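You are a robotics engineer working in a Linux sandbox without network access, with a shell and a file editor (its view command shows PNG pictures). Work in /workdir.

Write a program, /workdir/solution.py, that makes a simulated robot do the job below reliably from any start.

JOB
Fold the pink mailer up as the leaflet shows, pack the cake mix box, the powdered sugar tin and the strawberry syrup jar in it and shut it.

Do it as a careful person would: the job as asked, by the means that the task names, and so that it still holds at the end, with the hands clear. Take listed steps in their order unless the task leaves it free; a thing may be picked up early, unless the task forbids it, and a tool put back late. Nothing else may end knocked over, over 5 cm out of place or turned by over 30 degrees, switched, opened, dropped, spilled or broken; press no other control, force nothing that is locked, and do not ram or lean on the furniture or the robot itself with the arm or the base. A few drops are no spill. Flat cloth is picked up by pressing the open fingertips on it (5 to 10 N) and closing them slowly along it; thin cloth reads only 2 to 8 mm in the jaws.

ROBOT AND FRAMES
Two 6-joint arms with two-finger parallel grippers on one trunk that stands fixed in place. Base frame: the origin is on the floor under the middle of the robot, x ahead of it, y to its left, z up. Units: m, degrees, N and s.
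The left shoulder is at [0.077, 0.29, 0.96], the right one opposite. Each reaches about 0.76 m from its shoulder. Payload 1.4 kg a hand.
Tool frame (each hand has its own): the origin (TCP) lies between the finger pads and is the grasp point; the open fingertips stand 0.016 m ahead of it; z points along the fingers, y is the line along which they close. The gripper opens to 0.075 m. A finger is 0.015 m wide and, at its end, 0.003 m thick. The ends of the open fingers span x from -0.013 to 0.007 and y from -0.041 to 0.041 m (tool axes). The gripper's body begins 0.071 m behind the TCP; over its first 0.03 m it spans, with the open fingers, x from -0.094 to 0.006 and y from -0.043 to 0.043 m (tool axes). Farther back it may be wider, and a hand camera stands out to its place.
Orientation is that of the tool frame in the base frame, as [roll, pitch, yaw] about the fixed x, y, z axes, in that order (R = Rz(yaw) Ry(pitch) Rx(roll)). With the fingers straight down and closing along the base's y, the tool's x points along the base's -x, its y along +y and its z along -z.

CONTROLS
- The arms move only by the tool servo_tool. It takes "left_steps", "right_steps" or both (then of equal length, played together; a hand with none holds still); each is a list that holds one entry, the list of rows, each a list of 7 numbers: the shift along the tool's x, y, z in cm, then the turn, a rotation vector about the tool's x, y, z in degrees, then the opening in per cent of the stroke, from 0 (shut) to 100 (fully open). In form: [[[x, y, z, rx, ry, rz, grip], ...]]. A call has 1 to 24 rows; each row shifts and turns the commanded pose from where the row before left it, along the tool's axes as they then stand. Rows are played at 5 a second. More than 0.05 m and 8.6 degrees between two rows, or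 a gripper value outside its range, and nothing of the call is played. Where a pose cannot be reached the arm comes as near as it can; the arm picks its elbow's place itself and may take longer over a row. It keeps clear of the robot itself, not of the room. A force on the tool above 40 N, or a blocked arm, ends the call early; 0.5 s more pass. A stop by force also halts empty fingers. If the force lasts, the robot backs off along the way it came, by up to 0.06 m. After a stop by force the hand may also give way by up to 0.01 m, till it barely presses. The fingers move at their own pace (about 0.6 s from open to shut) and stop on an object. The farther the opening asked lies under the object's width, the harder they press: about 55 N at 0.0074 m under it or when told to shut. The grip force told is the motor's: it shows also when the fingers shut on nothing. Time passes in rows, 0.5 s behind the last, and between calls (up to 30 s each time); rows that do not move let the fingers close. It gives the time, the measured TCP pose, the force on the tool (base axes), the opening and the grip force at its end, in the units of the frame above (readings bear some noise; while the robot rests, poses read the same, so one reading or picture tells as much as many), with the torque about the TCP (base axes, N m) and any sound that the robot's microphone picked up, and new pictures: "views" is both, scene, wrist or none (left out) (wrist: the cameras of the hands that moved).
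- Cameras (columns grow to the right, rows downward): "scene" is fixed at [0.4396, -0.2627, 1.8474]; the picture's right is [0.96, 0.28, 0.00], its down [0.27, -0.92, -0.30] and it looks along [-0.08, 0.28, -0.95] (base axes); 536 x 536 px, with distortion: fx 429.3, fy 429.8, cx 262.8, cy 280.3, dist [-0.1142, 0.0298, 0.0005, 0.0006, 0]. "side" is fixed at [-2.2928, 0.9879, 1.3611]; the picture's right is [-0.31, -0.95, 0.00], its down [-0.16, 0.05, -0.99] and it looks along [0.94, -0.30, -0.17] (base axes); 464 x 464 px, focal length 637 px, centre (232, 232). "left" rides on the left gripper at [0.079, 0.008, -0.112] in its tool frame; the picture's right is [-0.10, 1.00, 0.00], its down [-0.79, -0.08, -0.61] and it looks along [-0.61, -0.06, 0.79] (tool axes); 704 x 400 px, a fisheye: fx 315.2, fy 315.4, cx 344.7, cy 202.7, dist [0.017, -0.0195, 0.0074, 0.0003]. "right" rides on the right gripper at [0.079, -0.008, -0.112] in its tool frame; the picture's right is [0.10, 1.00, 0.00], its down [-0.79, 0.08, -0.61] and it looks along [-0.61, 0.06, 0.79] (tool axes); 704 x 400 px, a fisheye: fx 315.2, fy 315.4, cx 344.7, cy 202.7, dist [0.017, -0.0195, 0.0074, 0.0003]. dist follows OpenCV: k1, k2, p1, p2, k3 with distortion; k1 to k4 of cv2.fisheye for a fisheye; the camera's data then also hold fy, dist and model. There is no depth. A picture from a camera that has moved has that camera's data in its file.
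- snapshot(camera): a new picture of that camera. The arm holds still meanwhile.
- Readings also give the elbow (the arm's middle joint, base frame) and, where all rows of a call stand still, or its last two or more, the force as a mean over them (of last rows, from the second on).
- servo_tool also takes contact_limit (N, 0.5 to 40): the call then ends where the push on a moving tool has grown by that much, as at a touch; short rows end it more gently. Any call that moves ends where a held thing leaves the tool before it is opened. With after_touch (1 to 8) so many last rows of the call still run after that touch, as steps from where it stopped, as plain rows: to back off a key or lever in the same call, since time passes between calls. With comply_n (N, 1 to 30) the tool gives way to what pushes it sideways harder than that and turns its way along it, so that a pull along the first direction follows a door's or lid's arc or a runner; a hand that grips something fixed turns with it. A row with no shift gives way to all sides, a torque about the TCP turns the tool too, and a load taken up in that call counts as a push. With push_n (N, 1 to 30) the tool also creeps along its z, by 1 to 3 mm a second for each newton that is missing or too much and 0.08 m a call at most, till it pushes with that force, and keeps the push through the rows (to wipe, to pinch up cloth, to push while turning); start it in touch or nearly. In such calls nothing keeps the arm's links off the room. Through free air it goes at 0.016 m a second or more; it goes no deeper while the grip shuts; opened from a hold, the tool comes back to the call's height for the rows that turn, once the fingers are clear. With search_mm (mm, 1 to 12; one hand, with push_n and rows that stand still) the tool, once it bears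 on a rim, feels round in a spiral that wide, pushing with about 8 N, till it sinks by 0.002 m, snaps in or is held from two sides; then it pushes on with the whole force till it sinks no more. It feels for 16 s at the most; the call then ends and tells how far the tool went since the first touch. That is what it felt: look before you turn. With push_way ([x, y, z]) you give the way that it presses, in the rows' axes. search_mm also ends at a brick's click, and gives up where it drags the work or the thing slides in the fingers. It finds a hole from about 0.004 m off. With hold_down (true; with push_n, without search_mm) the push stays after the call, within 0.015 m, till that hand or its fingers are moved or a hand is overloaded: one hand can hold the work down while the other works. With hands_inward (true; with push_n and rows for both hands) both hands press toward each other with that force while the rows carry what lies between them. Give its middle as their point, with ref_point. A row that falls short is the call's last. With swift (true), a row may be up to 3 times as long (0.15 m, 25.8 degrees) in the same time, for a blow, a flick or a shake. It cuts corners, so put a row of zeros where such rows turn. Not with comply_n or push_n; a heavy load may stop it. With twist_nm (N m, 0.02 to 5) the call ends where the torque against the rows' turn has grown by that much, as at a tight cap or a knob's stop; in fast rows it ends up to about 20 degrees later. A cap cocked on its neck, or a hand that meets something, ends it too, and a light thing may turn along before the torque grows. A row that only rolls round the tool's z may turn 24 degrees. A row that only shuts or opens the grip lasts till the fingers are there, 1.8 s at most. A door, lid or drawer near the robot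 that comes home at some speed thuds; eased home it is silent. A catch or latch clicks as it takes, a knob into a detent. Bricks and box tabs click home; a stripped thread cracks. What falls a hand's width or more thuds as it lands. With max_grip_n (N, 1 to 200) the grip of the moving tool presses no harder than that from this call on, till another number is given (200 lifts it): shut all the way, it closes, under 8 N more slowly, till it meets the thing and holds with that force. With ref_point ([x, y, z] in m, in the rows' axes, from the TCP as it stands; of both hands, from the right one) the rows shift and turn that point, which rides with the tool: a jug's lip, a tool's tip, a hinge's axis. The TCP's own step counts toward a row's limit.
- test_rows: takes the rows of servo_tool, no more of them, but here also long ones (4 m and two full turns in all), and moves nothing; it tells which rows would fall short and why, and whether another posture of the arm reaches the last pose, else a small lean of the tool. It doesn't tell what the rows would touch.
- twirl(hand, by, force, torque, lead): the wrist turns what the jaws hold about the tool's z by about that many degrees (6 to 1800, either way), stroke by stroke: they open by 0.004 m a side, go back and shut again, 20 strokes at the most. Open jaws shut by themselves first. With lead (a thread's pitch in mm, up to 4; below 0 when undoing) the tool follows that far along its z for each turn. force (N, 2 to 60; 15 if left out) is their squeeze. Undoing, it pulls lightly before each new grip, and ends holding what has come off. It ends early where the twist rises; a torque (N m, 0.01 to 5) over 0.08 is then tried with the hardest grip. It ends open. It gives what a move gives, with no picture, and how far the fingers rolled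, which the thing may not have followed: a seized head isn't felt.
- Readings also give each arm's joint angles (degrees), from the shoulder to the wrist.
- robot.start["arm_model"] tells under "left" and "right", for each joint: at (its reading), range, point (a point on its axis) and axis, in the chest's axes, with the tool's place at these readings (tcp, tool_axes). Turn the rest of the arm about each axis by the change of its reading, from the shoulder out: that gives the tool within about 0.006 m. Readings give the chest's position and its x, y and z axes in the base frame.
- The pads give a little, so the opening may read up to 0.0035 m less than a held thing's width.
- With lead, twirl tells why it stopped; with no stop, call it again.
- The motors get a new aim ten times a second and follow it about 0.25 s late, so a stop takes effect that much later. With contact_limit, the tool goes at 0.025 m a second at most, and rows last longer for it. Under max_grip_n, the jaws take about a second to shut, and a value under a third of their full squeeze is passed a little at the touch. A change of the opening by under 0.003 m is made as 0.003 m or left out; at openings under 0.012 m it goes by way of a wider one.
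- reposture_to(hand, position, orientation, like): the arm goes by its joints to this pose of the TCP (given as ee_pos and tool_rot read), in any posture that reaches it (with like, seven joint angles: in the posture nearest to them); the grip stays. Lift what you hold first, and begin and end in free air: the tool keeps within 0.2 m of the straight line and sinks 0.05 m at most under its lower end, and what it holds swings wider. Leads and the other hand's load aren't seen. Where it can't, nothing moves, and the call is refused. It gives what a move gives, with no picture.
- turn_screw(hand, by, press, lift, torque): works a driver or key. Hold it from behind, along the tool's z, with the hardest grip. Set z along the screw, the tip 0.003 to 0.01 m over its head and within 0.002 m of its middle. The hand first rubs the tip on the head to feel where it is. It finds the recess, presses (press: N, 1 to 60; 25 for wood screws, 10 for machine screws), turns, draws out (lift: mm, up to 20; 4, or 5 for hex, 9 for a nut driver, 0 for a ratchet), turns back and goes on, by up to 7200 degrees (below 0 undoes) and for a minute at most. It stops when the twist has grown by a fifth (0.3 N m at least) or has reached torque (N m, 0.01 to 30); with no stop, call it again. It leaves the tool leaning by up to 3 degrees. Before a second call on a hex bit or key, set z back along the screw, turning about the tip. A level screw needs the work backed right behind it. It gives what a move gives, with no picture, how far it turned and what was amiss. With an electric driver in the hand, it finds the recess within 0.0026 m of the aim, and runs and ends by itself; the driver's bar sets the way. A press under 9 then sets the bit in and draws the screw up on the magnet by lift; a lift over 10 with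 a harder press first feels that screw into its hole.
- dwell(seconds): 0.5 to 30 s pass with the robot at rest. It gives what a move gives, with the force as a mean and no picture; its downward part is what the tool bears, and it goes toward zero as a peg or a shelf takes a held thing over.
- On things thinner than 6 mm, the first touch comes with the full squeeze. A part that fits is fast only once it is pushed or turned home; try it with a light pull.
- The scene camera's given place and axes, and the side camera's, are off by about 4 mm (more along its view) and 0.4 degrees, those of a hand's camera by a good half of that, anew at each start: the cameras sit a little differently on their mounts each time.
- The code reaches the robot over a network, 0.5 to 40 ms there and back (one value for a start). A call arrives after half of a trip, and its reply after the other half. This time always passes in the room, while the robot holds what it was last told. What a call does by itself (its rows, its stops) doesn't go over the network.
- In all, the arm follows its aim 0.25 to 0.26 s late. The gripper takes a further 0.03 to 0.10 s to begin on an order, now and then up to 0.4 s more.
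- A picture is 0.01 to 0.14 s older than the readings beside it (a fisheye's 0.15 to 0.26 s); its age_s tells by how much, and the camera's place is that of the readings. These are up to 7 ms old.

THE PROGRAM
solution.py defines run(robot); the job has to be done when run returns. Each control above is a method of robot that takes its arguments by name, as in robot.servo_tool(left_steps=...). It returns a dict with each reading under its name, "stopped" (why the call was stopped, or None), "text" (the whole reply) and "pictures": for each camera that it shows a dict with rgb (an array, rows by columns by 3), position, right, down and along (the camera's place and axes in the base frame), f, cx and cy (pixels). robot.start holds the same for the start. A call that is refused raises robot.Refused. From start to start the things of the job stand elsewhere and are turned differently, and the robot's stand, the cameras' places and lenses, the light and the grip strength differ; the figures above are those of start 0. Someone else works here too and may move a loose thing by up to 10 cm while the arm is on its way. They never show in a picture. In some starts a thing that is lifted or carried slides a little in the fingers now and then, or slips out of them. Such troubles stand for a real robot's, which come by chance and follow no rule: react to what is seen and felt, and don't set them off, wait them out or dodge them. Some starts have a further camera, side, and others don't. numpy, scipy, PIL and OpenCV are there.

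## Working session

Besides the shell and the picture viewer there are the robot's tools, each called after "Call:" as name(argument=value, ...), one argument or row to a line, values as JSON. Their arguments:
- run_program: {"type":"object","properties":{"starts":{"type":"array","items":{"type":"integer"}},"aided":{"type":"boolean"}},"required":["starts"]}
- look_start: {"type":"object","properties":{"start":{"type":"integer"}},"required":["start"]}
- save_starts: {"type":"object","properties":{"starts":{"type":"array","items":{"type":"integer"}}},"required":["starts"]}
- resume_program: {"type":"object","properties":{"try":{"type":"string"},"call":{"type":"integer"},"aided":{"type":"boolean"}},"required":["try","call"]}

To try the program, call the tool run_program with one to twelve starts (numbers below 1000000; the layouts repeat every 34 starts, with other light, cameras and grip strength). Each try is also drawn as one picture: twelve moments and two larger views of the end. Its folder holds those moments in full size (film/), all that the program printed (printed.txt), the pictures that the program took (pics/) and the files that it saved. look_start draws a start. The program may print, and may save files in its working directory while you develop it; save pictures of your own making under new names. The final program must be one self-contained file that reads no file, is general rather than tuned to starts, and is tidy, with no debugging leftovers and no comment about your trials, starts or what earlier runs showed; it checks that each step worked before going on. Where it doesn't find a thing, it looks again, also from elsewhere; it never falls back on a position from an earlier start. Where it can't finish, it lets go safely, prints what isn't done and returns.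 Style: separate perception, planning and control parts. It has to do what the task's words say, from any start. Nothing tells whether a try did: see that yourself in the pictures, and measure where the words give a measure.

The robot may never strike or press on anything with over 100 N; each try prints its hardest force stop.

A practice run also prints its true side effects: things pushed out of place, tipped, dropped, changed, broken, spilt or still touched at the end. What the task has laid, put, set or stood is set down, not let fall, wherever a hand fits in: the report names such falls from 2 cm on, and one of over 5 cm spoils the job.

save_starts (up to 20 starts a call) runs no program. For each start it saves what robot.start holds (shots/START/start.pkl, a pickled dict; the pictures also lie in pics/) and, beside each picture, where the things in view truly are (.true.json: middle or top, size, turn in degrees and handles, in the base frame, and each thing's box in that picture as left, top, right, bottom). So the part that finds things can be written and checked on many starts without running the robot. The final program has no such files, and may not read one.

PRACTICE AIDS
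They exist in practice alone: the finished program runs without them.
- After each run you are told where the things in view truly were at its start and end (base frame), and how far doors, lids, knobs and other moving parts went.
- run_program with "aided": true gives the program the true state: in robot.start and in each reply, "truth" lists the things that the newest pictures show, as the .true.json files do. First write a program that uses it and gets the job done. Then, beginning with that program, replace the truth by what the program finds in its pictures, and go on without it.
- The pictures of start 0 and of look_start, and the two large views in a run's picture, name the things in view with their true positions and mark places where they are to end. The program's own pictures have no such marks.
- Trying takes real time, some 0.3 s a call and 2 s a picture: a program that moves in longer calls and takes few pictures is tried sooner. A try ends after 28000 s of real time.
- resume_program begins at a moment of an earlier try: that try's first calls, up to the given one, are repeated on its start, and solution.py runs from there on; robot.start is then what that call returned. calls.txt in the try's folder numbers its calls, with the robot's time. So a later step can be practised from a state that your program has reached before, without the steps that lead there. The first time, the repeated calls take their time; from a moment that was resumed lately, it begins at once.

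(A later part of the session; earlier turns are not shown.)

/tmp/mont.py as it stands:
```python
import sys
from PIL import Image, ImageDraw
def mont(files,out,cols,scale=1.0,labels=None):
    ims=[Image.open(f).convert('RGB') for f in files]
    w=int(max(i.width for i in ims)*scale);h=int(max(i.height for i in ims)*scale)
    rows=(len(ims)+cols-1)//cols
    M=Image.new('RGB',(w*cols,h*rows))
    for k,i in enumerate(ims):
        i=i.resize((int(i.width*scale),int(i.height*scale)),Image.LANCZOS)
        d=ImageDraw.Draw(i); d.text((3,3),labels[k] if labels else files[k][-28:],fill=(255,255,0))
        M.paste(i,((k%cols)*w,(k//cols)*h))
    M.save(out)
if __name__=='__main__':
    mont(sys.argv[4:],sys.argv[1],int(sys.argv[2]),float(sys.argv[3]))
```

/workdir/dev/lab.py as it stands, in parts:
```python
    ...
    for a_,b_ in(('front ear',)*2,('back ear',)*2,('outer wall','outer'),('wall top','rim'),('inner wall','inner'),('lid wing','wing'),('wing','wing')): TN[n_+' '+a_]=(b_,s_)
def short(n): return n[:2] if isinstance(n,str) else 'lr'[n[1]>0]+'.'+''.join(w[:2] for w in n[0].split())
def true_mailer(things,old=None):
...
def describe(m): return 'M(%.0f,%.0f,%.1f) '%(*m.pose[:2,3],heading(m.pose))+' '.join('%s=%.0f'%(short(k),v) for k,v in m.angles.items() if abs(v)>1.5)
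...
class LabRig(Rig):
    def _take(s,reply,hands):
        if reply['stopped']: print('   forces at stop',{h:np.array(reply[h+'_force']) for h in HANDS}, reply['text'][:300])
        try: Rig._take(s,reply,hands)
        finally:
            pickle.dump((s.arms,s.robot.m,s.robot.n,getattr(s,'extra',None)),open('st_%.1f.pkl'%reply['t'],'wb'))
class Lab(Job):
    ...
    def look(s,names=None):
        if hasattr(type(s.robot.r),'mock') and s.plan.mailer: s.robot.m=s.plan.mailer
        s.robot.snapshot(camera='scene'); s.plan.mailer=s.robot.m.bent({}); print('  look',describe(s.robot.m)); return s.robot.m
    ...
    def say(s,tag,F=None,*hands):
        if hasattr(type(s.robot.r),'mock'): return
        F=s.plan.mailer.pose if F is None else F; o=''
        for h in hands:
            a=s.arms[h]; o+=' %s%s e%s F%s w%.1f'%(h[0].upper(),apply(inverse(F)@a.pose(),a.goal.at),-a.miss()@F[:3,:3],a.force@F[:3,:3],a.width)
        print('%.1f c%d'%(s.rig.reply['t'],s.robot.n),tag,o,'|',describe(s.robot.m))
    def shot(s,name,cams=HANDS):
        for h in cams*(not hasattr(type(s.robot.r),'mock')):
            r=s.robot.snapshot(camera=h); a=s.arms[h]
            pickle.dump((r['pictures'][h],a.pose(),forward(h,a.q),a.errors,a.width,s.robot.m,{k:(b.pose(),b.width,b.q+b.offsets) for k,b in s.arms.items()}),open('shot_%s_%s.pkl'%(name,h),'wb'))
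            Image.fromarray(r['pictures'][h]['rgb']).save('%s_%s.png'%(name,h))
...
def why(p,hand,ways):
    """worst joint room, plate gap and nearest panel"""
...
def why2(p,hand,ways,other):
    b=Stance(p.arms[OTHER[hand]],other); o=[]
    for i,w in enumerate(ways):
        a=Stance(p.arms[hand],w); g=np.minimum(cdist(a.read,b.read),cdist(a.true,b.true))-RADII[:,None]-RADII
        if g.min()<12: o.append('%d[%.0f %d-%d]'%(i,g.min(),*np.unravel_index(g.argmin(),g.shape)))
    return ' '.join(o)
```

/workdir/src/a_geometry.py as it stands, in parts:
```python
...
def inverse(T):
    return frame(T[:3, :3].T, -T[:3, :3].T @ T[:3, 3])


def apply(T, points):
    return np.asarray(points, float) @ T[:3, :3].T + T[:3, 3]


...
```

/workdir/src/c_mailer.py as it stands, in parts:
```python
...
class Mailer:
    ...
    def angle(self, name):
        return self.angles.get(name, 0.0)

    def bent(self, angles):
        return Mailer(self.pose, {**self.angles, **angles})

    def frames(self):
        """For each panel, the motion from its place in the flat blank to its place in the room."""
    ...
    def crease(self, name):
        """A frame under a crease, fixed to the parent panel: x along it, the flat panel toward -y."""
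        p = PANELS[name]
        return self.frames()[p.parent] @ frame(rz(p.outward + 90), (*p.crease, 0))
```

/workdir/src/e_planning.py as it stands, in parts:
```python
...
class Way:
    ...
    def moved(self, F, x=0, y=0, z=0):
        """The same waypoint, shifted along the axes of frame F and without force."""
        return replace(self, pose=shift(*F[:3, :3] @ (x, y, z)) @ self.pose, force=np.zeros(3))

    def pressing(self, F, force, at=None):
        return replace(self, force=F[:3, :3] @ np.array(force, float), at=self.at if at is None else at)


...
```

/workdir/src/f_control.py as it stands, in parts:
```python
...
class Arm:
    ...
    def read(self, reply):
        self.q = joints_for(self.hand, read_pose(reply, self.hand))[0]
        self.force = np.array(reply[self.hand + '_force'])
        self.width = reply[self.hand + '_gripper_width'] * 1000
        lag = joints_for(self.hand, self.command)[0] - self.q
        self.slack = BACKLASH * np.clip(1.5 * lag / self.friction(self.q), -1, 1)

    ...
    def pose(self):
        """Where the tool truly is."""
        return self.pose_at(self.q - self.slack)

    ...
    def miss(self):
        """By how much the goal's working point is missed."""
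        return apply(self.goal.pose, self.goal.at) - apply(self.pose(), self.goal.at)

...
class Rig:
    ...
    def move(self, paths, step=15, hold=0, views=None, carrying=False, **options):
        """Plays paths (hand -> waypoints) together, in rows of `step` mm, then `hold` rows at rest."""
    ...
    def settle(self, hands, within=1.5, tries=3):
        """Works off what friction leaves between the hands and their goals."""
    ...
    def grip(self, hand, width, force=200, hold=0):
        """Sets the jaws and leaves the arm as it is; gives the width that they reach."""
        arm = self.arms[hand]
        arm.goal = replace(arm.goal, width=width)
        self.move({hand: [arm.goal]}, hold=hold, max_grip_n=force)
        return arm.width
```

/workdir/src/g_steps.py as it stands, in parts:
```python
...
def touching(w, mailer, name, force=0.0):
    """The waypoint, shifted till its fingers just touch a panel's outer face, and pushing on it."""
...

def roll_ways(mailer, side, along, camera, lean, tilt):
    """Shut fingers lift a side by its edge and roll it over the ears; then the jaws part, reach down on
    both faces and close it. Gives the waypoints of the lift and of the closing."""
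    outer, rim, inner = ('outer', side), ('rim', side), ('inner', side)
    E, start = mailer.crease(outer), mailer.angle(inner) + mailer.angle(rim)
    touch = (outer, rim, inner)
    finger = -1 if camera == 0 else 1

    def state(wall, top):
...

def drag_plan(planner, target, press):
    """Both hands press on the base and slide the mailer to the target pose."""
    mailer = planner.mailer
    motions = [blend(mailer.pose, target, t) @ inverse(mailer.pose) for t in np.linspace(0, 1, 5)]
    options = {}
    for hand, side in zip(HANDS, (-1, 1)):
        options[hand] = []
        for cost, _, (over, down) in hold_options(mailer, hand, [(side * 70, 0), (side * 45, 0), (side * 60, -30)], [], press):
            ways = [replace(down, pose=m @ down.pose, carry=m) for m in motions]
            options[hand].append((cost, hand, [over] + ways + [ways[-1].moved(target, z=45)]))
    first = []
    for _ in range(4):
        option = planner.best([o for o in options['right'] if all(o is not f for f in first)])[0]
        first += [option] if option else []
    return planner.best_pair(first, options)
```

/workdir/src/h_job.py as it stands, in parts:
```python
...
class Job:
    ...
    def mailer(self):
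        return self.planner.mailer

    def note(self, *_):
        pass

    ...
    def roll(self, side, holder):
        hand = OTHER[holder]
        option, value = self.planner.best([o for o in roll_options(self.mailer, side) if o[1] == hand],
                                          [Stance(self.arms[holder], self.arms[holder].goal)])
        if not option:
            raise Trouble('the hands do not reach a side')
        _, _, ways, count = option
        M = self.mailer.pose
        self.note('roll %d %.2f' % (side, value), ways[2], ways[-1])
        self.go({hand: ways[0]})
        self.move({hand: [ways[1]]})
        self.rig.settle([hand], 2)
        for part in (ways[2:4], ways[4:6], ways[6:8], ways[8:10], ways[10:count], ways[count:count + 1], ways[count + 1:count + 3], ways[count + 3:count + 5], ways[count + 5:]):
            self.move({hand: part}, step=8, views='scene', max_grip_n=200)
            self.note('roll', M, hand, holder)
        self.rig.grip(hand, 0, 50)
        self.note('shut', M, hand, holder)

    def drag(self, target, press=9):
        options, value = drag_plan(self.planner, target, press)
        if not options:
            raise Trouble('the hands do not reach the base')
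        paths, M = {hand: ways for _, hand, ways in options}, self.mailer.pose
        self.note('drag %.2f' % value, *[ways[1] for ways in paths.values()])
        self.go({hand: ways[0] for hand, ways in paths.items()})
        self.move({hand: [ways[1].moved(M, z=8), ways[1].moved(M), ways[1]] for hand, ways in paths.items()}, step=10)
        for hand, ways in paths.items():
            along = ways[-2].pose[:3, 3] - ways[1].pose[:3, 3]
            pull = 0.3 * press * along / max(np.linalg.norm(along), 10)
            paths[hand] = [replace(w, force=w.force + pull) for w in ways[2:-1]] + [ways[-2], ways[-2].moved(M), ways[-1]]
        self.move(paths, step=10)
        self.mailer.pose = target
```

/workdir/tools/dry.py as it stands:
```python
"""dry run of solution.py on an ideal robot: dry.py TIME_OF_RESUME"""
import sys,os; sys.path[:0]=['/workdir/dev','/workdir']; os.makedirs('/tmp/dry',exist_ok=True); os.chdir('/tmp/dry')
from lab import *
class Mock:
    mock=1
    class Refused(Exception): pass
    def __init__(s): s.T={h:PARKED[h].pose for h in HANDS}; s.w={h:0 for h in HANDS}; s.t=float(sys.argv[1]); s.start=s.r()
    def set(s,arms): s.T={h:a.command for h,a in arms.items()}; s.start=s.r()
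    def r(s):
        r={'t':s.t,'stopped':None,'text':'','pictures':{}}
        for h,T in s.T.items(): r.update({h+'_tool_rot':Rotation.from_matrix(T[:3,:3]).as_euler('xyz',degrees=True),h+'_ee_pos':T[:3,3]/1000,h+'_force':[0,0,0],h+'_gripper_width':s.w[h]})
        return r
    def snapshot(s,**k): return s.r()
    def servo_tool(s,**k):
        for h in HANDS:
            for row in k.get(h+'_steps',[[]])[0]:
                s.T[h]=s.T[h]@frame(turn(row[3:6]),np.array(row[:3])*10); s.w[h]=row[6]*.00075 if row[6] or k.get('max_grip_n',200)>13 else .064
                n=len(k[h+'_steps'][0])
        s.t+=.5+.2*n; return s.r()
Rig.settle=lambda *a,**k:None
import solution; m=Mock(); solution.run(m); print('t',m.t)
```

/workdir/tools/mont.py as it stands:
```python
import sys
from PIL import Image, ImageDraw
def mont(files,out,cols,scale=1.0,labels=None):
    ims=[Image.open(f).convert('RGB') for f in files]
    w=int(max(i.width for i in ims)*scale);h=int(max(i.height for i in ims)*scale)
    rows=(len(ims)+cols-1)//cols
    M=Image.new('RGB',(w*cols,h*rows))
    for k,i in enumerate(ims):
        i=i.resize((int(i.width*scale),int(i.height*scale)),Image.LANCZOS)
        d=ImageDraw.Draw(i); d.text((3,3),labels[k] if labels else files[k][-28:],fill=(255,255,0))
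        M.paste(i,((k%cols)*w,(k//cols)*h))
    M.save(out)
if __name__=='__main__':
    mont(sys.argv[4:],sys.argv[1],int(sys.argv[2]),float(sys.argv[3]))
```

View /workdir/v/a.png

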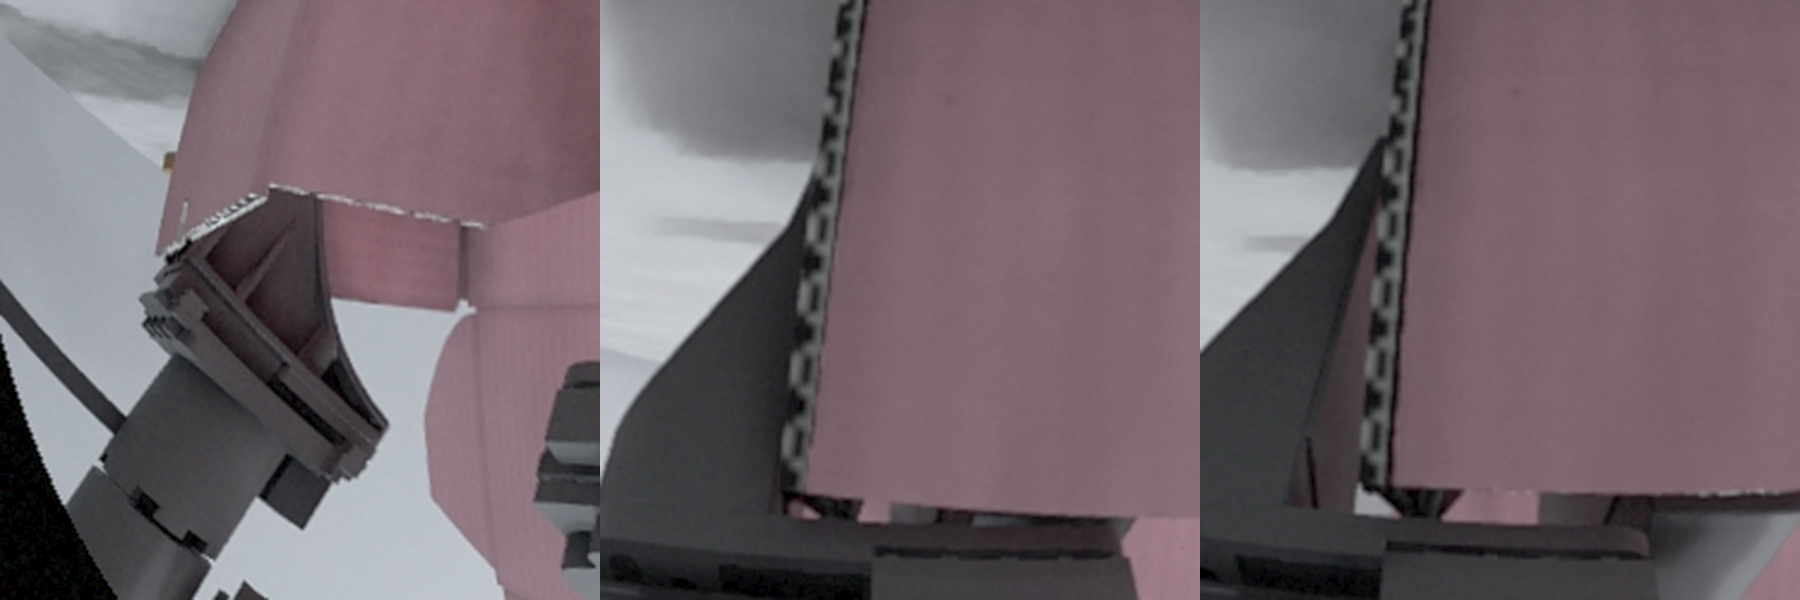

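```bash
cd /workdir; for r in 031 032 033; do echo $r; grep -E " roll | shut " runs/${r}_start16/log.txt | sed -E 's/ L\[.*\| M\([^)]*\)//; s/(l\.[a-z]+|r\.frea|r\.baea)=[-0-9]+ ?//g' | cut -c1-170; done; grep -h -E "^pinch|top " runs/02[4-7]_start16/log.txt | grep -A1 "inner" | cut -c1-200
```

```text
031
304.4 c152 roll  R[250.9  -0.4  27.1] e[-1.3 -0.4  2.5] F[ 1.8  0.9 -0.5] w0.0 fr=77 ba=81 r.ou=5 r.ri=4 r.in=16
307.0 c153 roll  R[195.    0.4 104.7] e[-3.3  0.4  2. ] F[ 0.5  0.1 -1.9] w0.0 fr=77 ba=82 r.ou=36 r.ri=11 r.in=24
309.6 c154 roll  R[111.2  -0.3 135.3] e[-6.6 -0.3  1.2] F[ 1.3 -2.3 -0.5] w0.0 fr=77 ba=82 r.ou=76 r.ri=8 r.in=21
311.5 c155 roll  R[ 56.3  -2.7 111.5] e[-5.3 -2.7 -2.5] F[ 1.7 -1.7  1.1] w0.0 fr=77 ba=82 r.ou=92 r.ri=23 r.in=30
313.2 c156 roll  R[53.8 -3.7 78.8] e[-12.1  -3.7  -4.6] F[ 1.2 -2.1  2.4] w0.0 fr=77 ba=82 r.ou=84 r.ri=60 r.in=36
314.4 c157 roll  R[53.1 -3.8 75.5] e[-12.4  -3.8  -5.3] F[-3.3  2.4  3. ] w50.0 fr=77 ba=82 r.ou=86 r.ri=58 r.in=40
315.8 c158 roll  R[65.3 -4.9 77.2] e[-8.8 -4.9 25.8] F[-0.3 -2.2 17.6] w38.8 fr=77 ba=82 r.ou=85 r.ri=62 r.in=33
316.7 c159 roll  R[84.2 -4.7 76.6] e[-15.8  -4.7  40. ] F[ 0.3 -4.  17.3] w10.4 fr=77 ba=82 r.ou=92 r.ri=60 r.in=27
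317.6 c160 shut  R[86.7 -3.6 76.7] e[-13.3  -3.6  40.1] F[-0.7 -3.  14.4] w0.0 fr=77 ba=82 r.ou=93 r.ri=60 r.in=24
032
304.6 c152 roll  R[252.1 -14.6  24.9] e[-0.1 -2.6  0.3] F[ 2.   1.  -1.2] w0.0 fr=77 ba=82 r.ou=4 r.ri=4 r.in=16
307.1 c153 roll  R[195.5 -12.2 105. ] e[-2.8 -0.2  2.3] F[ 0.6 -0.1 -1.9] w0.0 fr=77 ba=82 r.ou=36 r.ri=11 r.in=24
309.5 c154 roll  R[111.1 -10.7 134.6] e[-7.5  1.3  3.4] F[ 1.2 -2.4 -0.3] w0.0 fr=77 ba=82 r.ou=76 r.ri=8 r.in=21
311.4 c155 roll  R[ 62.7 -12.9 114.5] e[-2.1 -0.9 -1.7] F[ 1.1 -1.3  1.8] w0.0 fr=77 ba=82 r.ou=91 r.ri=18 r.in=31
312.8 c156 roll  R[ 48.8 -13.9  79.7] e[-3.6 -1.9 -4.4] F[ 1.4 -1.8  1.9] w0.0 fr=77 ba=82 r.ou=90 r.ri=53 r.in=36
314.2 c157 roll  R[ 66.9 -16.1  74.1] e[12.  -4.1 -7.7] F[-0.3  2.6  1.1] w69.6 fr=77 ba=82 r.ou=64 r.ri=30 r.in=17
315.4 c158 roll  R[ 91.7 -17.   55.4] e[32.4 -5.   0.3] F[5.3 0.5 7.2] w61.2 fr=77 ba=82 r.ou=50 r.ri=33 r.in=16
033
304.8 c152 roll  R[251.7 -14.8  25.7] e[-0.5 -2.8  1.1] F[ 1.6  0.2 -0.7] w0.0 fr=77 ba=82 r.ou=5 r.ri=4 r.in=15
307.8 c153 roll  R[195.5 -12.3 103.2] e[-2.8 -0.3  0.4] F[ 0.9 -1.  -1.3] w9.6 fr=77 ba=82 r.ou=34 r.ri=12 r.in=25
310.3 c154 roll  R[112.8 -12.9 134.5] e[-6.1 -0.9  4.3] F[ 1.5 -1.7  0.8] w68.0 fr=77 ba=82 r.ou=76 r.ri=8 r.in=21
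312.5 c155 roll  R[ 62.7 -13.3 114.5] e[-2.9 -1.3 -1.1] F[ 2.2 -2.4  1.9] w68.0 fr=77 ba=82 r.ou=91 r.ri=19 r.in=31
314.1 c156 roll  R[ 47.2 -14.8  83.2] e[-6.2 -2.8 -0.9] F[ 0.8 -1.1  2. ] w68.4 fr=77 ba=82 r.ou=91 r.ri=40 r.in=46
315.7 c157 roll  R[ 50.2 -14.   64. ] e[-5.2 -2.  -4.2] F[-0.2  0.7  2.8] w65.2 fr=77 ba=82 r.ou=89 r.ri=50 r.in=59
317.1 c158 roll  R[ 61.6 -14.4  49.7] e[-4.7 -2.4  6.1] F[ 0.  -1.1  7.3] w51.6 fr=77 ba=82 r.ou=88 r.ri=41 r.in=88
318.2 c159 roll  R[ 78.2 -13.3  47.4] e[-9.4 -1.3 19.5] F[-0.5 -2.3 15.7] w30.4 fr=77 ba=82 r.ou=90 r.ri=32 r.in=109
319.0 c160 roll  R[ 87.9 -13.1  48.2] e[-12.5  -1.1  23.4] F[-0.3 -1.7 10.9] w26.0 fr=78 ba=82 r.ou=90 r.ri=31 r.in=114
319.7 c161 shut  R[ 88.2 -13.   48.2] e[-12.2  -1.   23.4] F[ 0.2 -2.6 12.5] w25.2 fr=78 ba=82 r.ou=90 r.ri=33 r.in=114
pinch ('inner', 1) 0.94 top 50 [191   0   5] cam-90 lean[  2 -15]
34.6 c14 top  R[-7.6  2.6 -2.9] e[-7.6  4.9 -0.2] F[-4.6 -1.1 15.9] w64.0 | M(350,120,-62.5) r.in=49
pinch ('inner', -1) 0.79 top 40 [-191    0    5] cam-90 lean[-2 15]
54.1 c23 top  L[-4.6 -2.6 -1.5] e[-4.6  0.   1.3] F[ 1.  -1.3 15.9] w62.8 | M(346,135,-62.0) l.in=39 r.in=20
--
pinch ('inner', 1) 0.94 top 50 [191   0   5] cam-90 lean[  2 -15]
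42.3 c17 top  R[ -9.1   7.2 -24.4] e[ -9.1  15.5 -20.5] F[-1.   1.3  7.2] w0.0 | M(371,110,-64.9) 
pinch ('inner', -1) 0.96 top 50 [-191   20    3] cam-90 lean[-2  0]
63.1 c28 top  L[-14.8  -1.   -0.6] e[5.2 2.4 2.8] F[ 1.9 -0.2 14.9] w63.6 | M(364,111,-64.9) l.in=49
```

```bash
cd /workdir
python3 - <<'E'
s=open('src/g_steps.py').read()
a=s.index('def roll_ways'); b=s.index('def drag_plan')
s=s[:a]+'''def roll_ways(mailer, side, along, camera, lean, tilt, radius=26):
    """Shut fingers lift a side by its edge. Then the jaws part, and the inner finger rolls it over the
    ears, close to the rim so that the rim takes its share of the bend, and closes it against the outer one."""
    outer, rim, inner = ('outer', side), ('rim', side), ('inner', side)
    E, start = mailer.crease(outer), mailer.angle(inner) + mailer.angle(rim)
    touch = (outer, rim, inner)
    finger = -1 if camera == 0 else 1

    def state(wall, top):
        share = np.interp(top - start, [0, 24, 100, 170], [0, 12, 80, 85])
        return {outer: wall, rim: share, inner: top - share}

    def spot(angles, r):
        return apply(inverse(E) @ mailer.bent(angles).frames()[inner], (side * (188 + r), side * along, 0))

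    lift = []
    for wall, top, width in [(0, start, 0), (5, start + 10, 0), (20, start + 20, 0), (38, start + 22, 10), (55, start + 22, 30)]:
        angles = state(wall, top)
        edge = spot(angles, 71)
        w = way(E, (*edge[:2], max(edge[2] - 14, 3)), camera, (lean, -tilt), width, finger, angles=angles, touch=touch)
        lift.append(w.pressing(E, np.array([0, 1.4, 1.3 * cos(wall + 20)]) * (wall > 0)))
    for wall, top, r, back, force in [(72, start + 18, 50, 24, (1, 0)), (86, start + 18, radius, 16, (1.8, -1)),
                                      (90, start + 35, radius, 10, (3.8, -3)), (90, 75, radius, 4, (2.5, -4.5)),
                                      (90, 95, radius, 0, (1.2, -5))]:
        angles = state(wall, top)
        w = way(E, spot(angles, r), camera, (lean, -back), 52, finger, angles=angles, touch=touch)
        lift.append(touching(w, mailer, inner).pressing(E, (0, *force)))
    close = []
    for top, r, slack, down in [(115, 0, 12, 5), (135, 2, 9, 5), (150, 6, 5, 4), (165, 10, 2, 3), (180, 14, 0, 3)]:
        angles = state(90, top)
        point = spot(angles, radius + r)
        w = way(E, point, camera, (lean, 0), point[1] + 1.5 + slack, finger, angles=angles,
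                touch=touch + (('front ear', side), ('back ear', side)))
        close.append(w.pressing(E, (0, 0, -down)))
    return [lift[0].moved(E, y=-14, z=50), lift[0].moved(E, y=-14)] + lift, close


def roll_options(mailer, side):
    options = []
    for hand, along, camera, lean, tilt in product(HANDS, (0, -12), (-90, 90), (18, 25, 32), (35, 28)):
        lift, close = roll_ways(mailer, side, side * along, 90 - side * camera, -side * lean, tilt)
        options.append((0.004 * lean - 0.07 + 0.01 * (35 - tilt) - 0.004 * along, hand, lift + close, len(lift)))
    return options


'''+s[b:]
open('src/g_steps.py','w').write(s)
s=open('src/h_job.py').read()
a=s.index("        for part in (ways[2:4], ways[4:6]"); b=s.index("    def drag(")
s=s[:a]+'''        hold = self.arms[holder].goal
        hold = replace(hold, at=hold.at + hold.pose[:3, :3].T @ M[:3, 1] * 20)
        for part in [ways[2:7], ways[7:8]] + [[w] for w in ways[8:]]:
            self.move({hand: part, holder: [replace(hold, force=np.r_[-0.5 * w.force[:2], -15]) for w in part]}, step=8, views='scene', max_grip_n=200)
            self.note('roll', M, hand, holder)
        self.rig.grip(hand, 0, hold=2)
        self.note('shut', M, hand, holder)

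'''+s[b:]
open('src/h_job.py','w').write(s)
s=open('dev/lab.py').read()
s=s.replace("print('%.1f c%d'%(s.rig.reply['t'],s.robot.n),tag,o,'|',describe(s.robot.m))","""d=describe(s.robot.m).split(); seen=getattr(s,'seen',[]); s.seen=d
        print('%.1f'%s.rig.reply['t'],tag,o,'|',' '.join(w for w in d if w not in seen))""")
s=s.replace("o+=' %s%s e%s F%s w%.1f'%(h[0].upper(),apply(inverse(F)@a.pose(),a.goal.at),-a.miss()@F[:3,:3],a.force@F[:3,:3],a.width)","o+=' %s%s e%s F%s w%.1f'%(h[0].upper(),vec(apply(inverse(F)@a.pose(),a.goal.at)),vec(-a.miss()@F[:3,:3]),vec(a.force@F[:3,:3]),a.width)")
s=s.replace("def short(n)","def vec(v): return '('+','.join('%.0f'%x for x in v).replace('-0','0')+')'\ndef short(n)")
s=s.replace("print('   forces at stop',{h:np.array(reply[h+'_force']) for h in HANDS}, reply['text'][:300])","print('   forces at stop',*[vec(reply[h+'_force']) for h in HANDS])")
open('dev/lab.py','w').write(s)
E
grep -n -E " 32[5-9]\.| 33[0-3]\." runs/040_start16/calls.txt
cat > solution.py <<'E'
import sys; sys.path.insert(0,'/workdir/dev')
from lab import *
@guarded
def run(robot):
    j=Lab(robot,'040')
    j.roll(1,'left'); j.shot('c',['right']); j.rig.grip('right',30); j.look()
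E
python3 tools/dry.py 328.3 | tail -3
```

```text
177:177 325.4 s servo_tool
178:178 326.5 s servo_tool
179:179 328.3 s servo_tool
180:180 328.3 s snapshot
181:181 332.7 s servo_tool
roll 1 0.97 [257   0   3] cam-98 lean[ 35 -25] || [100   0  35] cam-90 lean[  0 -25]
  look M(413,122,-76.2) fr=86 l.frea=87 ba=86 r.frea=92 l.baea=66 r.baea=90 l.in=20 r.in=13
t 349.79999999999995
```

Call:
resume_program(
  try="040_start16",
  call=179,
  aided=true,
)

```text
start 16: the program ran to its end; ended at 353 s after 19 calls; force stops 0; side effects: kit box left back ear is still touched; kit box right inner is still touched; picture: runs/042_start16/film.png
truly, at the start (base frame, m): pink mailer middle [0.349, 0.125, 0.741], turned -63.0 degrees; cake mix box middle [0.541, -0.138, 0.766], turned 56.0 degrees; pink mailer inside top [0.353, 0.127, 0.743], turned -63.0 degrees; powdered sugar tin middle [0.604, -0.204, 0.766], turned 41.0 degrees; strawberry syrup jar middle [0.688, -0.231, 0.773], turned 53.0 degrees; pink mailer front wall middle [0.258, 0.078, 0.741], turned to 0.0 degrees (shut 90.0, open 0.0); pink mailer left outer wall middle [0.283, 0.254, 0.741], turned to 0.0 degrees (shut 90.0, open 0.0); pink mailer left front ear middle [0.197, 0.199, 0.741], turned to -0.0 degrees (shut 90.0, open 0.0); pink mailer back wall middle [0.441, 0.172, 0.741], turned to -0.0 degrees (shut 90.0, open 0.0); pink mailer right front ear middle [0.321, -0.042, 0.741], turned to -0.0 degrees (shut 90.0, open 0.0); pink mailer right outer wall middle [0.416, -0.004, 0.741], turned to 0.0 degrees (shut 90.0, open 0.0); pink mailer left wall top middle [0.265, 0.289, 0.741], turned to 0.0 degrees (shut 90.0, open 0.0); pink mailer left back ear middle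 [0.378, 0.292, 0.741], turned to 0.0 degrees (shut 90.0, open 0.0); pink mailer right wall top middle [0.434, -0.039, 0.741], turned to 0.0 degrees (shut 90.0, open 0.0); pink mailer right back ear middle [0.502, 0.052, 0.741], turned to 0.0 degrees (shut 90.0, open 0.0); pink mailer left inner wall middle [0.247, 0.324, 0.741], turned to 0.0 degrees (shut 90.0, open 0.0)
truly, at the end (base frame, m): pink mailer middle [0.421, 0.12, 0.742], turned -72.0 degrees; cake mix box middle [0.554, -0.152, 0.766], turned 55.0 degrees; pink mailer inside top [0.425, 0.121, 0.744], turned -72.0 degrees; powdered sugar tin middle [0.616, -0.219, 0.766], turned 40.0 degrees; strawberry syrup jar middle [0.7, -0.246, 0.773], turned 52.0 degrees; pink mailer right front ear middle [0.417, 0.008, 0.78], turned to 89.5 degrees (shut 90.0, open 0.0); pink mailer right outer wall middle [0.455, 0.017, 0.779], turned to 89.2 degrees (shut 90.0, open 0.0); pink mailer right inner wall middle [0.45, 0.033, 0.781], turned to 72.0 degrees (shut 90.0, open 0.0); pink mailer left back ear middle [0.424, 0.247, 0.779], turned to 60.7 degrees (shut 90.0, open 0.0); pink mailer right wall top middle [0.454, 0.02, 0.816], turned to 91.3 degrees (shut 90.0, open 0.0); pink mailer left outer wall middle [0.375, 0.258, 0.742], turned to 0.5 degrees (shut 90.0, open 0.0); pink mailer left front ear middle [0.35, 0.209, 0.779], turned to 87.0 degrees (shut 90.0, open 0.0); pink mailer left wall top middle [0.363, 0.295, 0.742], turned to -0.1 degrees (shut 90.0, open 0.0); pink mailer right back ear middle [0.492, 0.033, 0.78], turned to 89.5 degrees (shut 90.0, open 0.0); pink mailer left inner wall middle [0.351, 0.331, 0.754], turned to 20.1 degrees (shut 90.0, open 0.0); pink mailer front wall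 middle [0.356, 0.098, 0.778], turned to 85.9 degrees (shut 90.0, open 0.0)
truly, parts that move: pink mailer front wall turns from 90 (shut) to 0 (open) degrees: 0 at the start, 0 to 86 on the way, 85.9 at the end; pink mailer left outer wall turns from 90 (shut) to 0 (open) degrees: 0 at the start, 0 to 6.8 on the way, 0.5 at the end; pink mailer left front ear turns from 90 (shut) to 0 (open) degrees: -0 at the start, -0 to 87.3 on the way, 87 at the end; pink mailer back wall turns from 90 (shut) to 0 (open) degrees: -0 at the start, -0 to 91.7 on the way, 85.5 at the end; pink mailer right front ear turns from 90 (shut) to 0 (open) degrees: -0 at the start, -0 to 93.8 on the way, 89.5 at the end; pink mailer right outer wall turns from 90 (shut) to 0 (open) degrees: 0 at the start, -0.2 to 90.5 on the way, 89.2 at the end; pink mailer left wall top turns from 90 (shut) to 0 (open) degrees: 0 at the start, -0.3 to 0 on the way, -0.1 at the end; pink mailer left back ear turns from 90 (shut) to 0 (open) degrees: 0 at the start, 0 to 90.1 on the way, 60.7 at the end
```

```bash
/workdir/tools/log
```

```text
resume 328.3 /st_328.3.pkl
  look M(413,122,-76.2) fr=86 l.frea=87 ba=86 r.frea=92 l.baea=66 r.baea=90 l.in=20 r.in=13
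roll 1 0.97 [257   0   3] cam-98 lean[ 35 -25] || [100   0  35] cam-90 lean[  0 -25]
339.4 roll  R(151,2,131) e(-3,2,7) F(1,1,0) w29.6 L(-130,48,-1) e(1,-2,-1) F(-1,0,10) w2.0 | M(412,122,-76.1) fr=86 l.frea=87 ba=86 r.frea=92 r.ou=52 l.baea=67 r.ri=12 r.baea=90 l.in=20 r.in=30
341.0 roll  R(120,2,136) e(-5,2,9) F(2,-2,0) w52.0 L(-131,48,-1) e(0,-2,-1) F(1,1,9) w2.0 | M(412,122,-76.3) l.ou=2 r.ou=68 r.ri=9 r.in=26
342.3 roll  R(99,0,110) e(-6,0,3) F(1,-3,1) w52.0 L(-129,47,-1) e(1,-2,-1) F(1,1,9) w2.0 | r.ou=87 r.ri=6 r.in=21
343.6 roll  R(85,-1,102) e(-4,-1,1) F(4,-2,3) w52.0 L(-131,48,-1) e(0,-2,-1) F(-1,2,10) w2.0 | M(411,123,-76.9) r.frea=94 r.ou=90 r.ri=15 r.baea=93 r.in=31
344.7 roll  R(76,-2,89) e(-4,-2,-1) F(3,-2,3) w52.0 L(-130,48,-1) e(1,-2,-1) F(0,1,10) w2.0 | r.ri=45 r.in=32
345.7 roll  R(75,-2,77) e(-1,-2,-3) F(2,-1,4) w52.0 L(-130,48,-1) e(1,-2,-1) F(2,1,11) w2.4 | l.baea=66 r.ri=70 r.in=31
346.6 roll  R(77,-2,65) e(0,-2,-2) F(0,1,5) w44.0 L(-131,48,-1) e(0,-1,-1) F(3,1,10) w2.4 | r.frea=92 r.ri=95 r.baea=91 r.in=30
347.6 roll  R(77,0,55) e(-4,0,-1) F(-2,0,4) w38.0 L(-131,48,-1) e(0,-1,-1) F(1,-1,12) w2.4 | M(416,121,-74.0) l.baea=63 r.ri=97 r.baea=90 r.in=34
349.0 roll  R(83,-2,45) e(-1,-2,-4) F(0,0,4) w31.2 L(-131,48,-1) e(0,-2,-1) F(0,0,14) w2.4 | M(420,120,-72.2) r.frea=90 r.ou=89 l.baea=61 r.ri=96 r.in=53
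349.8 roll  R(91,-3,43) e(0,-3,2) F(-1,-2,7) w20.0 L(-131,48,-1) e(-1,-2,-1) F(2,1,10) w2.4 | M(420,120,-72.3) r.ou=90 r.baea=91 r.in=66
351.0 roll  R(97,-1,42) e(-3,-1,7) F(1,-2,12) w17.2 L(-131,48,-1) e(-1,-2,-1) F(1,-1,13) w2.0 | M(421,120,-71.7) r.frea=92 r.ri=86 r.baea=92 r.in=80
352.2 shut  R(97,-1,42) e(-3,-1,7) F(2,-2,12) w17.2 L(-132,48,-1) e(-1,-2,-1) F(0,-1,13) w2.0 | r.ri=85
  look M(421,120,-71.7) fr=86 l.frea=87 ba=86 r.frea=90 r.ou=89 l.baea=61 r.ri=91 r.baea=90 l.in=20 r.in=72
```

```bash
cd /workdir; tail -4 runs/042_start16/calls.txt; cat > solution.py <<'E'
import sys; sys.path.insert(0,'/workdir/dev')
from lab import *
@guarded
def run(robot):
    j=Lab(robot,'042'); h='right'; a=j.arms[h]; M=j.mailer.pose
    print(apply(inverse(M)@a.pose(),tip()))
    def W(x,z,w,y=-12,l=18): return way(M,(x,y,z),-90,(0,-l),w)
    j.move({h:[W(95,30,38),W(94,10,40)]},step=8,views='scene',max_grip_n=200); j.say('deep',M,h)
    j.rig.settle([h]); j.say('deep',M,h)
    for w in (30,24,18,12,6,0):
        j.move({h:[W(109-max(w,10)/2,10,w)]},hold=2,views='scene'); j.say('w%d g%.0f'%(w,j.rig.reply.get('right_grip_force',0)),M,h)
    j.shot('c',['right']); j.rig.grip(h,14); j.look();  j.rig.grip(h,36); j.look(); j.move({h:[W(100,100,36)]}); j.look(); j.shot('d')
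E
python3 tools/dry.py 353 | tail -2
```

```text
195 352.2 s servo_tool
196 352.2 s snapshot
197 353.3 s servo_tool
198 353.4 s snapshot
  look M(421,120,-71.7) fr=86 l.frea=87 ba=86 r.frea=90 r.ou=89 l.baea=61 r.ri=91 r.baea=90 l.in=20 r.in=72
t 364.6000000000001
```

Call:
resume_program(
  try="042_start16",
  call=197,
  aided=true,
)

```text
start 16: the program ran to its end; ended at 371 s after 21 calls; force stops 0; side effects: kit box left back ear is still touched; picture: runs/043_start16/film.png
truly, at the start (base frame, m): pink mailer middle [0.349, 0.125, 0.741], turned -63.0 degrees; cake mix box middle [0.541, -0.138, 0.766], turned 56.0 degrees; pink mailer inside top [0.353, 0.127, 0.743], turned -63.0 degrees; powdered sugar tin middle [0.604, -0.204, 0.766], turned 41.0 degrees; strawberry syrup jar middle [0.688, -0.231, 0.773], turned 53.0 degrees; pink mailer front wall middle [0.258, 0.078, 0.741], turned to 0.0 degrees (shut 90.0, open 0.0); pink mailer left outer wall middle [0.283, 0.254, 0.741], turned to 0.0 degrees (shut 90.0, open 0.0); pink mailer left front ear middle [0.197, 0.199, 0.741], turned to -0.0 degrees (shut 90.0, open 0.0); pink mailer back wall middle [0.441, 0.172, 0.741], turned to -0.0 degrees (shut 90.0, open 0.0); pink mailer right front ear middle [0.321, -0.042, 0.741], turned to -0.0 degrees (shut 90.0, open 0.0); pink mailer right outer wall middle [0.416, -0.004, 0.741], turned to 0.0 degrees (shut 90.0, open 0.0); pink mailer left wall top middle [0.265, 0.289, 0.741], turned to 0.0 degrees (shut 90.0, open 0.0); pink mailer left back ear middle [0.378, 0.292, 0.741], turned to 0.0 degrees (shut 90.0, open 0.0); pink mailer right wall top middle [0.434, -0.039, 0.741], turned to 0.0 degrees (shut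 90.0, open 0.0); pink mailer right back ear middle [0.502, 0.052, 0.741], turned to 0.0 degrees (shut 90.0, open 0.0); pink mailer left inner wall middle [0.247, 0.324, 0.741], turned to 0.0 degrees (shut 90.0, open 0.0)
truly, at the end (base frame, m): pink mailer middle [0.424, 0.12, 0.743], turned -70.0 degrees; cake mix box middle [0.554, -0.152, 0.766], turned 55.0 degrees; pink mailer inside top [0.428, 0.122, 0.745], turned -70.0 degrees; powdered sugar tin middle [0.616, -0.219, 0.766], turned 40.0 degrees; strawberry syrup jar middle [0.7, -0.246, 0.773], turned 52.0 degrees; pink mailer left back ear middle [0.424, 0.248, 0.779], turned to 59.8 degrees (shut 90.0, open 0.0); pink mailer left outer wall middle [0.375, 0.257, 0.742], turned to 0.9 degrees (shut 90.0, open 0.0); pink mailer right wall top middle [0.46, 0.022, 0.819], turned to 70.2 degrees (shut 90.0, open 0.0); pink mailer left front ear middle [0.352, 0.208, 0.779], turned to 86.9 degrees (shut 90.0, open 0.0); pink mailer left wall top middle [0.362, 0.294, 0.742], turned to -0.1 degrees (shut 90.0, open 0.0); pink mailer right front ear middle [0.423, 0.009, 0.782], turned to 89.6 degrees (shut 90.0, open 0.0); pink mailer right inner wall middle [0.458, 0.027, 0.784], turned to 105.4 degrees (shut 90.0, open 0.0); pink mailer right outer wall middle [0.461, 0.019, 0.781], turned to 89.7 degrees (shut 90.0, open 0.0); pink mailer left inner wall middle [0.349, 0.329, 0.754], turned to 20.1 degrees (shut 90.0, open 0.0); pink mailer right back ear middle [0.497, 0.035, 0.782], turned to 89.6 degrees (shut 90.0, open 0.0); pink mailer right lid wing middle [0.54, 0.032, 0.883], turned to 0.1 degrees (shut 90.0, open 0.0)
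truly, parts that move: pink mailer front wall turns from 90 (shut) to 0 (open) degrees: 0 at the start, 0 to 86 on the way, 85.9 at the end; pink mailer left outer wall turns from 90 (shut) to 0 (open) degrees: 0 at the start, 0 to 1.7 on the way, 0.9 at the end; pink mailer left front ear turns from 90 (shut) to 0 (open) degrees: -0 at the start, -0 to 87.1 on the way, 86.9 at the end; pink mailer back wall turns from 90 (shut) to 0 (open) degrees: -0 at the start, -0 to 85.7 on the way, 85.5 at the end; pink mailer right front ear turns from 90 (shut) to 0 (open) degrees: -0 at the start, -0 to 93.8 on the way, 89.6 at the end; pink mailer right outer wall turns from 90 (shut) to 0 (open) degrees: 0 at the start, -0.2 to 90.5 on the way, 89.7 at the end; pink mailer left wall top turns from 90 (shut) to 0 (open) degrees: 0 at the start, -0.1 to 0 on the way, -0.1 at the end; pink mailer left back ear turns from 90 (shut) to 0 (open) degrees: 0 at the start, 0 to 67.2 on the way, 59.8 at the end
```

```bash
/workdir/tools/log
```

```text
resume 353.3 /st_353.3.pkl
  look M(421,120,-71.7) fr=86 l.frea=87 ba=86 r.frea=90 r.ou=89 l.baea=61 r.ri=91 r.baea=90 l.in=20 r.in=72
[ 97.9 -18.9  30.5]
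355.6 deep  R(91,-11,13) e(-3,1,3) F(1,-1,2) w40.4 | M(426,119,-69.8) fr=86 l.frea=87 ba=86 r.frea=89 r.ou=89 l.baea=59 r.ri=88 r.baea=89 l.in=20 r.in=68
357.9 deep  R(92,-11,10) e(-2,1,0) F(1,-3,2) w40.4 | M(426,119,-69.6) r.frea=90 r.ri=89
359.0 w30 g1  R(94,-12,9) e(0,0,-1) F(1,-3,1) w30.4 | M(425,119,-69.8) r.ri=91 r.baea=90 r.in=72
360.7 w24 g1  R(98,-10,10) e(1,2,0) F(-2,2,0) w24.0 | M(426,119,-69.4) r.ri=82 r.in=87
361.8 w18 g0  R(101,-9,11) e(1,3,1) F(-1,2,-1) w18.4 | M(426,120,-69.4) r.ou=90 r.ri=70 r.in=106
!! 363.2 stopped in row 3 (right hand): the held thing left the tool; the commanded pose is now the measured one []
   forces at stop (-2,0,4) (0,0,0)
364.0 w12 g4  R(103,-10,11) e(0,2,1) F(-2,3,-1) w11.2 | M(425,120,-69.8) l.baea=60 r.ri=69 r.in=109
365.6 w6 g29  R(103,-12,11) e(-1,0,1) F(-2,3,0) w8.8 | M(424,121,-70.3) r.ri=68 r.in=112
366.8 w0 g57  R(103,-13,10) e(-1,-1,0) F(-3,3,0) w8.4 | M(424,121,-70.5)
  look M(424,120,-70.3) fr=86 l.frea=87 ba=86 r.frea=90 r.ou=90 l.baea=60 r.ri=70 r.baea=90 l.in=20 r.in=106
  look M(424,120,-70.3) fr=86 l.frea=87 ba=86 r.frea=90 r.ou=90 l.baea=60 r.ri=70 r.baea=90 l.in=20 r.in=106
  look M(424,120,-70.3) fr=86 l.frea=87 ba=86 r.frea=90 r.ou=90 l.baea=60 r.ri=70 r.baea=90 l.in=20 r.in=105
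```

```bash
cd /workdir; cat > solution.py <<'E'
import sys; sys.path.insert(0,'/workdir/dev')
from lab import *
@guarded
def run(robot):
    j=Lab(robot,'043'); h='right'; a=j.arms[h]; M=j.mailer.pose
    print([k for k in j.rig.reply if 'left' not in k and 'right' not in k]); print(j.rig.reply['text'][-400:])
    j.move({h:[way(M,(100,-12,120),-90,(0,-18),0)]})
    for k,w in enumerate([way(M,(70,-20,90),-150,(0,-15),0),way(M,(85,-10,100),-170,(0,-15),0)]):
        print(why(j.plan,h,[w]),why2(j.plan,h,[w],j.arms['left'].goal))
        j.move({h:[w]},hold=2); j.shot('v%d'%k,[h])
E
tail -4 runs/043_start16/calls.txt; python3 tools/dry.py 370.5 | tail -3; python3 tools/mont.py v/a.png 2 1.0 runs/043_start16/d_left.png runs/043_start16/d_right.png; grep -l -i -E "click|sound" runs/04[0-3]*/*.txt
```

```text
215 371.0 s servo_tool
216 371.0 s snapshot
217 371.1 s snapshot
218 371.4 s snapshot
 
 
t 376.99999999999994
```

View /workdir/v/a.png

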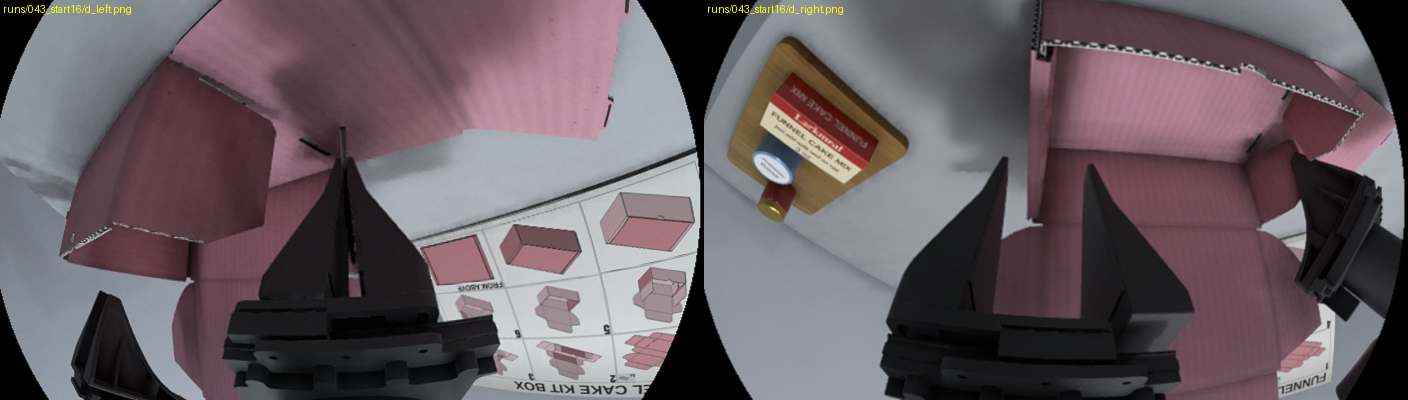

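```bash
cd /workdir; cat tools/cam.py dev/flat.py; ls runs/024_start16/pics | head -30
```

```text
import numpy as np, json, cv2, pickle, glob
from PIL import Image
class Cam:
    def __init__(s,d):
        s.p=np.array(d['position'],float); R=np.array([d['right'],d['down'],d['along']],float).T
        u,_,vt=np.linalg.svd(R); s.R=u@vt
        s.fx=d['f']; s.fy=d.get('fy',d['f']); s.cx=d['cx']; s.cy=d['cy']; s.dist=np.array(d.get('dist',[0]*5),float); s.fish=d.get('model')=='fisheye'
        s.rgb=d.get('rgb')
    def proj(s,P):
        Q=(np.asarray(P,float)-s.p)@s.R
        if s.fish:
            r=np.hypot(Q[...,0],Q[...,1])+1e-12; t=np.arctan2(r,Q[...,2]); k=s.dist; t2=t*t
            d=t*(1+t2*(k[0]+t2*(k[1]+t2*(k[2]+t2*k[3]))))/r
            x=Q[...,0]*d; y=Q[...,1]*d
        else:
            z=np.maximum(Q[...,2],1e-3);a=Q[...,0]/z; b=Q[...,1]/z; r2=a*a+b*b; k=s.dist
            d=1+r2*(k[0]+r2*(k[1]+r2*k[4]))
            x=a*d+2*k[2]*a*b+k[3]*(r2+2*a*a); y=b*d+k[2]*(r2+2*b*b)+2*k[3]*a*b
        return np.stack([s.fx*x+s.cx,s.fy*y+s.cy],-1)
def load(png):
    d=json.load(open(png[:-4]+'.json')); d['rgb']=np.array(Image.open(png).convert('RGB')); return Cam(d)
def truth(s):
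    T={}
    for f in glob.glob(f'/workdir/shots/{s}/pics/*.true.json'):
        for t in json.load(open(f))['things']: T[t['name']]=t
    return T
def mailer_pose(T):
    L={'front wall':(0,-66.5),'back wall':(0,66.5),'right outer wall':(108.2,0),'left outer wall':(-108.2,0),'right inner wall':(188,0),'left inner wall':(-188,0),'right wall top':(181.3,0),'left wall top':(-181.3,0),'lid':(0,139.4),'right front ear':(105,-103.8),'left front ear':(-105,-103.8),'right back ear':(105,103.7),'left back ear':(-105,103.7)}
    A=[];B=[]
    for n,v in L.items():
        if 'pink mailer '+n in T: A.append(np.array(v)/1000);B.append(T['pink mailer '+n]['pivot'][:2])
    A=np.array(A);B=np.array(B);a=A-A.mean(0);b=B-B.mean(0)
    th=np.arctan2((a[:,0]*b[:,1]-a[:,1]*b[:,0]).sum(),(a*b).sum()); R=np.array([[np.cos(th),-np.sin(th)],[np.sin(th),np.cos(th)]])
    return B.mean(0)-R@A.mean(0),th
import sys; sys.path[:0]=['/workdir/dev','/workdir/tools']
from kin import *
from cam import Cam,load,truth,mailer_pose
import cv2
from scipy.optimize import least_squares
HALF=[(0,-128.5),(7,-131),(11,-139.2),(105,-139.2),(105,-137.5),(141,-135.5),(167,-121),(167,-74),(164,-70),(168,-66.8),(181,-66.8),(188,-63),(259,-60),(259,-46),(262,-44),(262,-24),(259,-22),(259,22),(262,24),(262,44),(259,46),(259,60),(188,63),(181,66.8),(168,66.8),(164,70),(167,74),(167,121),(141,135.5),(105,137.5),(100,141),(117,149),(133,159.5),(146,174),(161,197),(161,240),(98,262),(97,269.5),(92,270),(92,320),(88,330),(78,336),(0,336)]
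OUT=np.array(HALF+[(-x,y) for x,y in HALF[::-1][1:-1]])/1000
def samples(step=.005):
    P=[];D=[]
    for a,b in zip(OUT,np.roll(OUT,-1,0)):
        L=np.linalg.norm(b-a)
        if L<.008: continue
        n=max(1,int(L/step))
        for t in (np.arange(n)+.5)/n: P.append(a+(b-a)*t); D.append((b-a)/L)
    return np.array(P),np.array(D)
SP,SD=samples()
def pinkness(rgb):
    f=cv2.GaussianBlur(rgb.astype(np.float32),(0,0),.7)+6
    return np.log(f[...,0]/f[...,1]),f.max(2)
def camT(c): return T_(c.R,c.p)
def setT(c,T): c.R=T[:3,:3]; c.p=T[:3,3]
def fit_cam(c,M,verbose=False):
    pk,val=pinkness(c.rgb); T0=camT(c)
    lo=np.median(pk[(val>90)&(pk<.1)]); hi=np.median(pk[(val>90)&(pk>lo+.14)&(pk<lo+.45)])
    s=np.clip((pk-lo)/(hi-lo),0,1).astype(np.float32); ok=cv2.erode((val>62).astype(np.uint8),np.ones((5,5))).astype(np.float32)
    P=ap(M,np.c_[SP,np.full(len(SP),.0015)]); P2=ap(M,np.c_[SP+1e-3*SD[:,::-1]*[1,-1],np.full(len(SP),.0015)]); P3=ap(M,np.c_[SP+1e-3*SD,np.full(len(SP),.0015)])
    x=np.zeros(6)
    def at(x): setT(c,T0@T_(rv(x[3:]),x[:3])); return c.proj(P)
    for it,W in enumerate([45,45,35,25,18,12,8,5,4,4]):
        u=at(x); t=c.proj(P3)-u; n=t[:,::-1]*[1,-1]; n/=np.linalg.norm(n,axis=1,keepdims=True); n*=np.sign(((c.proj(P2)-u)*n).sum(1))[:,None]
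        o=np.arange(-W-3,W+3.1,.5); G=(u[:,None]+n[:,None]*o[None,:,None]).astype(np.float32)
        S=cv2.remap(s,G[...,0],G[...,1],cv2.INTER_LINEAR); K=cv2.remap(ok,G[...,0],G[...,1],cv2.INTER_LINEAR)
        g=sum(S[:,6-k:S.shape[1]-6-k]-S[:,6+k:S.shape[1]-6+k] for k in (1,2,3,4,6))/5*(np.minimum(K[:,:-12],K[:,12:])>.9); oo=o[6:-6]
        b=(g*(1-.3*np.abs(oo)/W)).argmax(1); good=g[np.arange(len(g)),b]>.4
        tgt=u+n*oo[b][:,None]
        f=lambda x: np.r_[((at(x)-tgt)*n).sum(1)[good]/max(W/6,.7),x[:3]/.01,x[3:]/.06]
        x=least_squares(f,x,loss='cauchy',x_scale=[.001]*3+[.005]*3,max_nfev=8).x
    res=((at(x)-tgt)*n).sum(1)
    return camT(c),good&(np.abs(res)<2.5),res,tgt
def draw(c,M,im=None):
    im=c.rgb.copy() if im is None else im
    for p in c.proj(ap(M,np.c_[SP,np.full(len(SP),.0015)])): cv2.circle(im,(int(p[0]*8),int(p[1]*8)),6,(0,255,0),-1,cv2.LINE_AA,3)
    return im
000_left.json
000_left.png
000_right.json
000_right.png
000_scene.json
000_scene.png
000_side.json
000_side.png
001_scene.json
001_scene.png
002_left.json
002_left.png
002_right.json
002_right.png
003_left.json
003_left.png
003_right.json
003_right.png
005_left.json
005_left.png
005_right.json
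005_right.png
006_left.json
006_left.png
006_right.json
006_right.png
008_left.json
008_left.png
008_right.json
008_right.png
```

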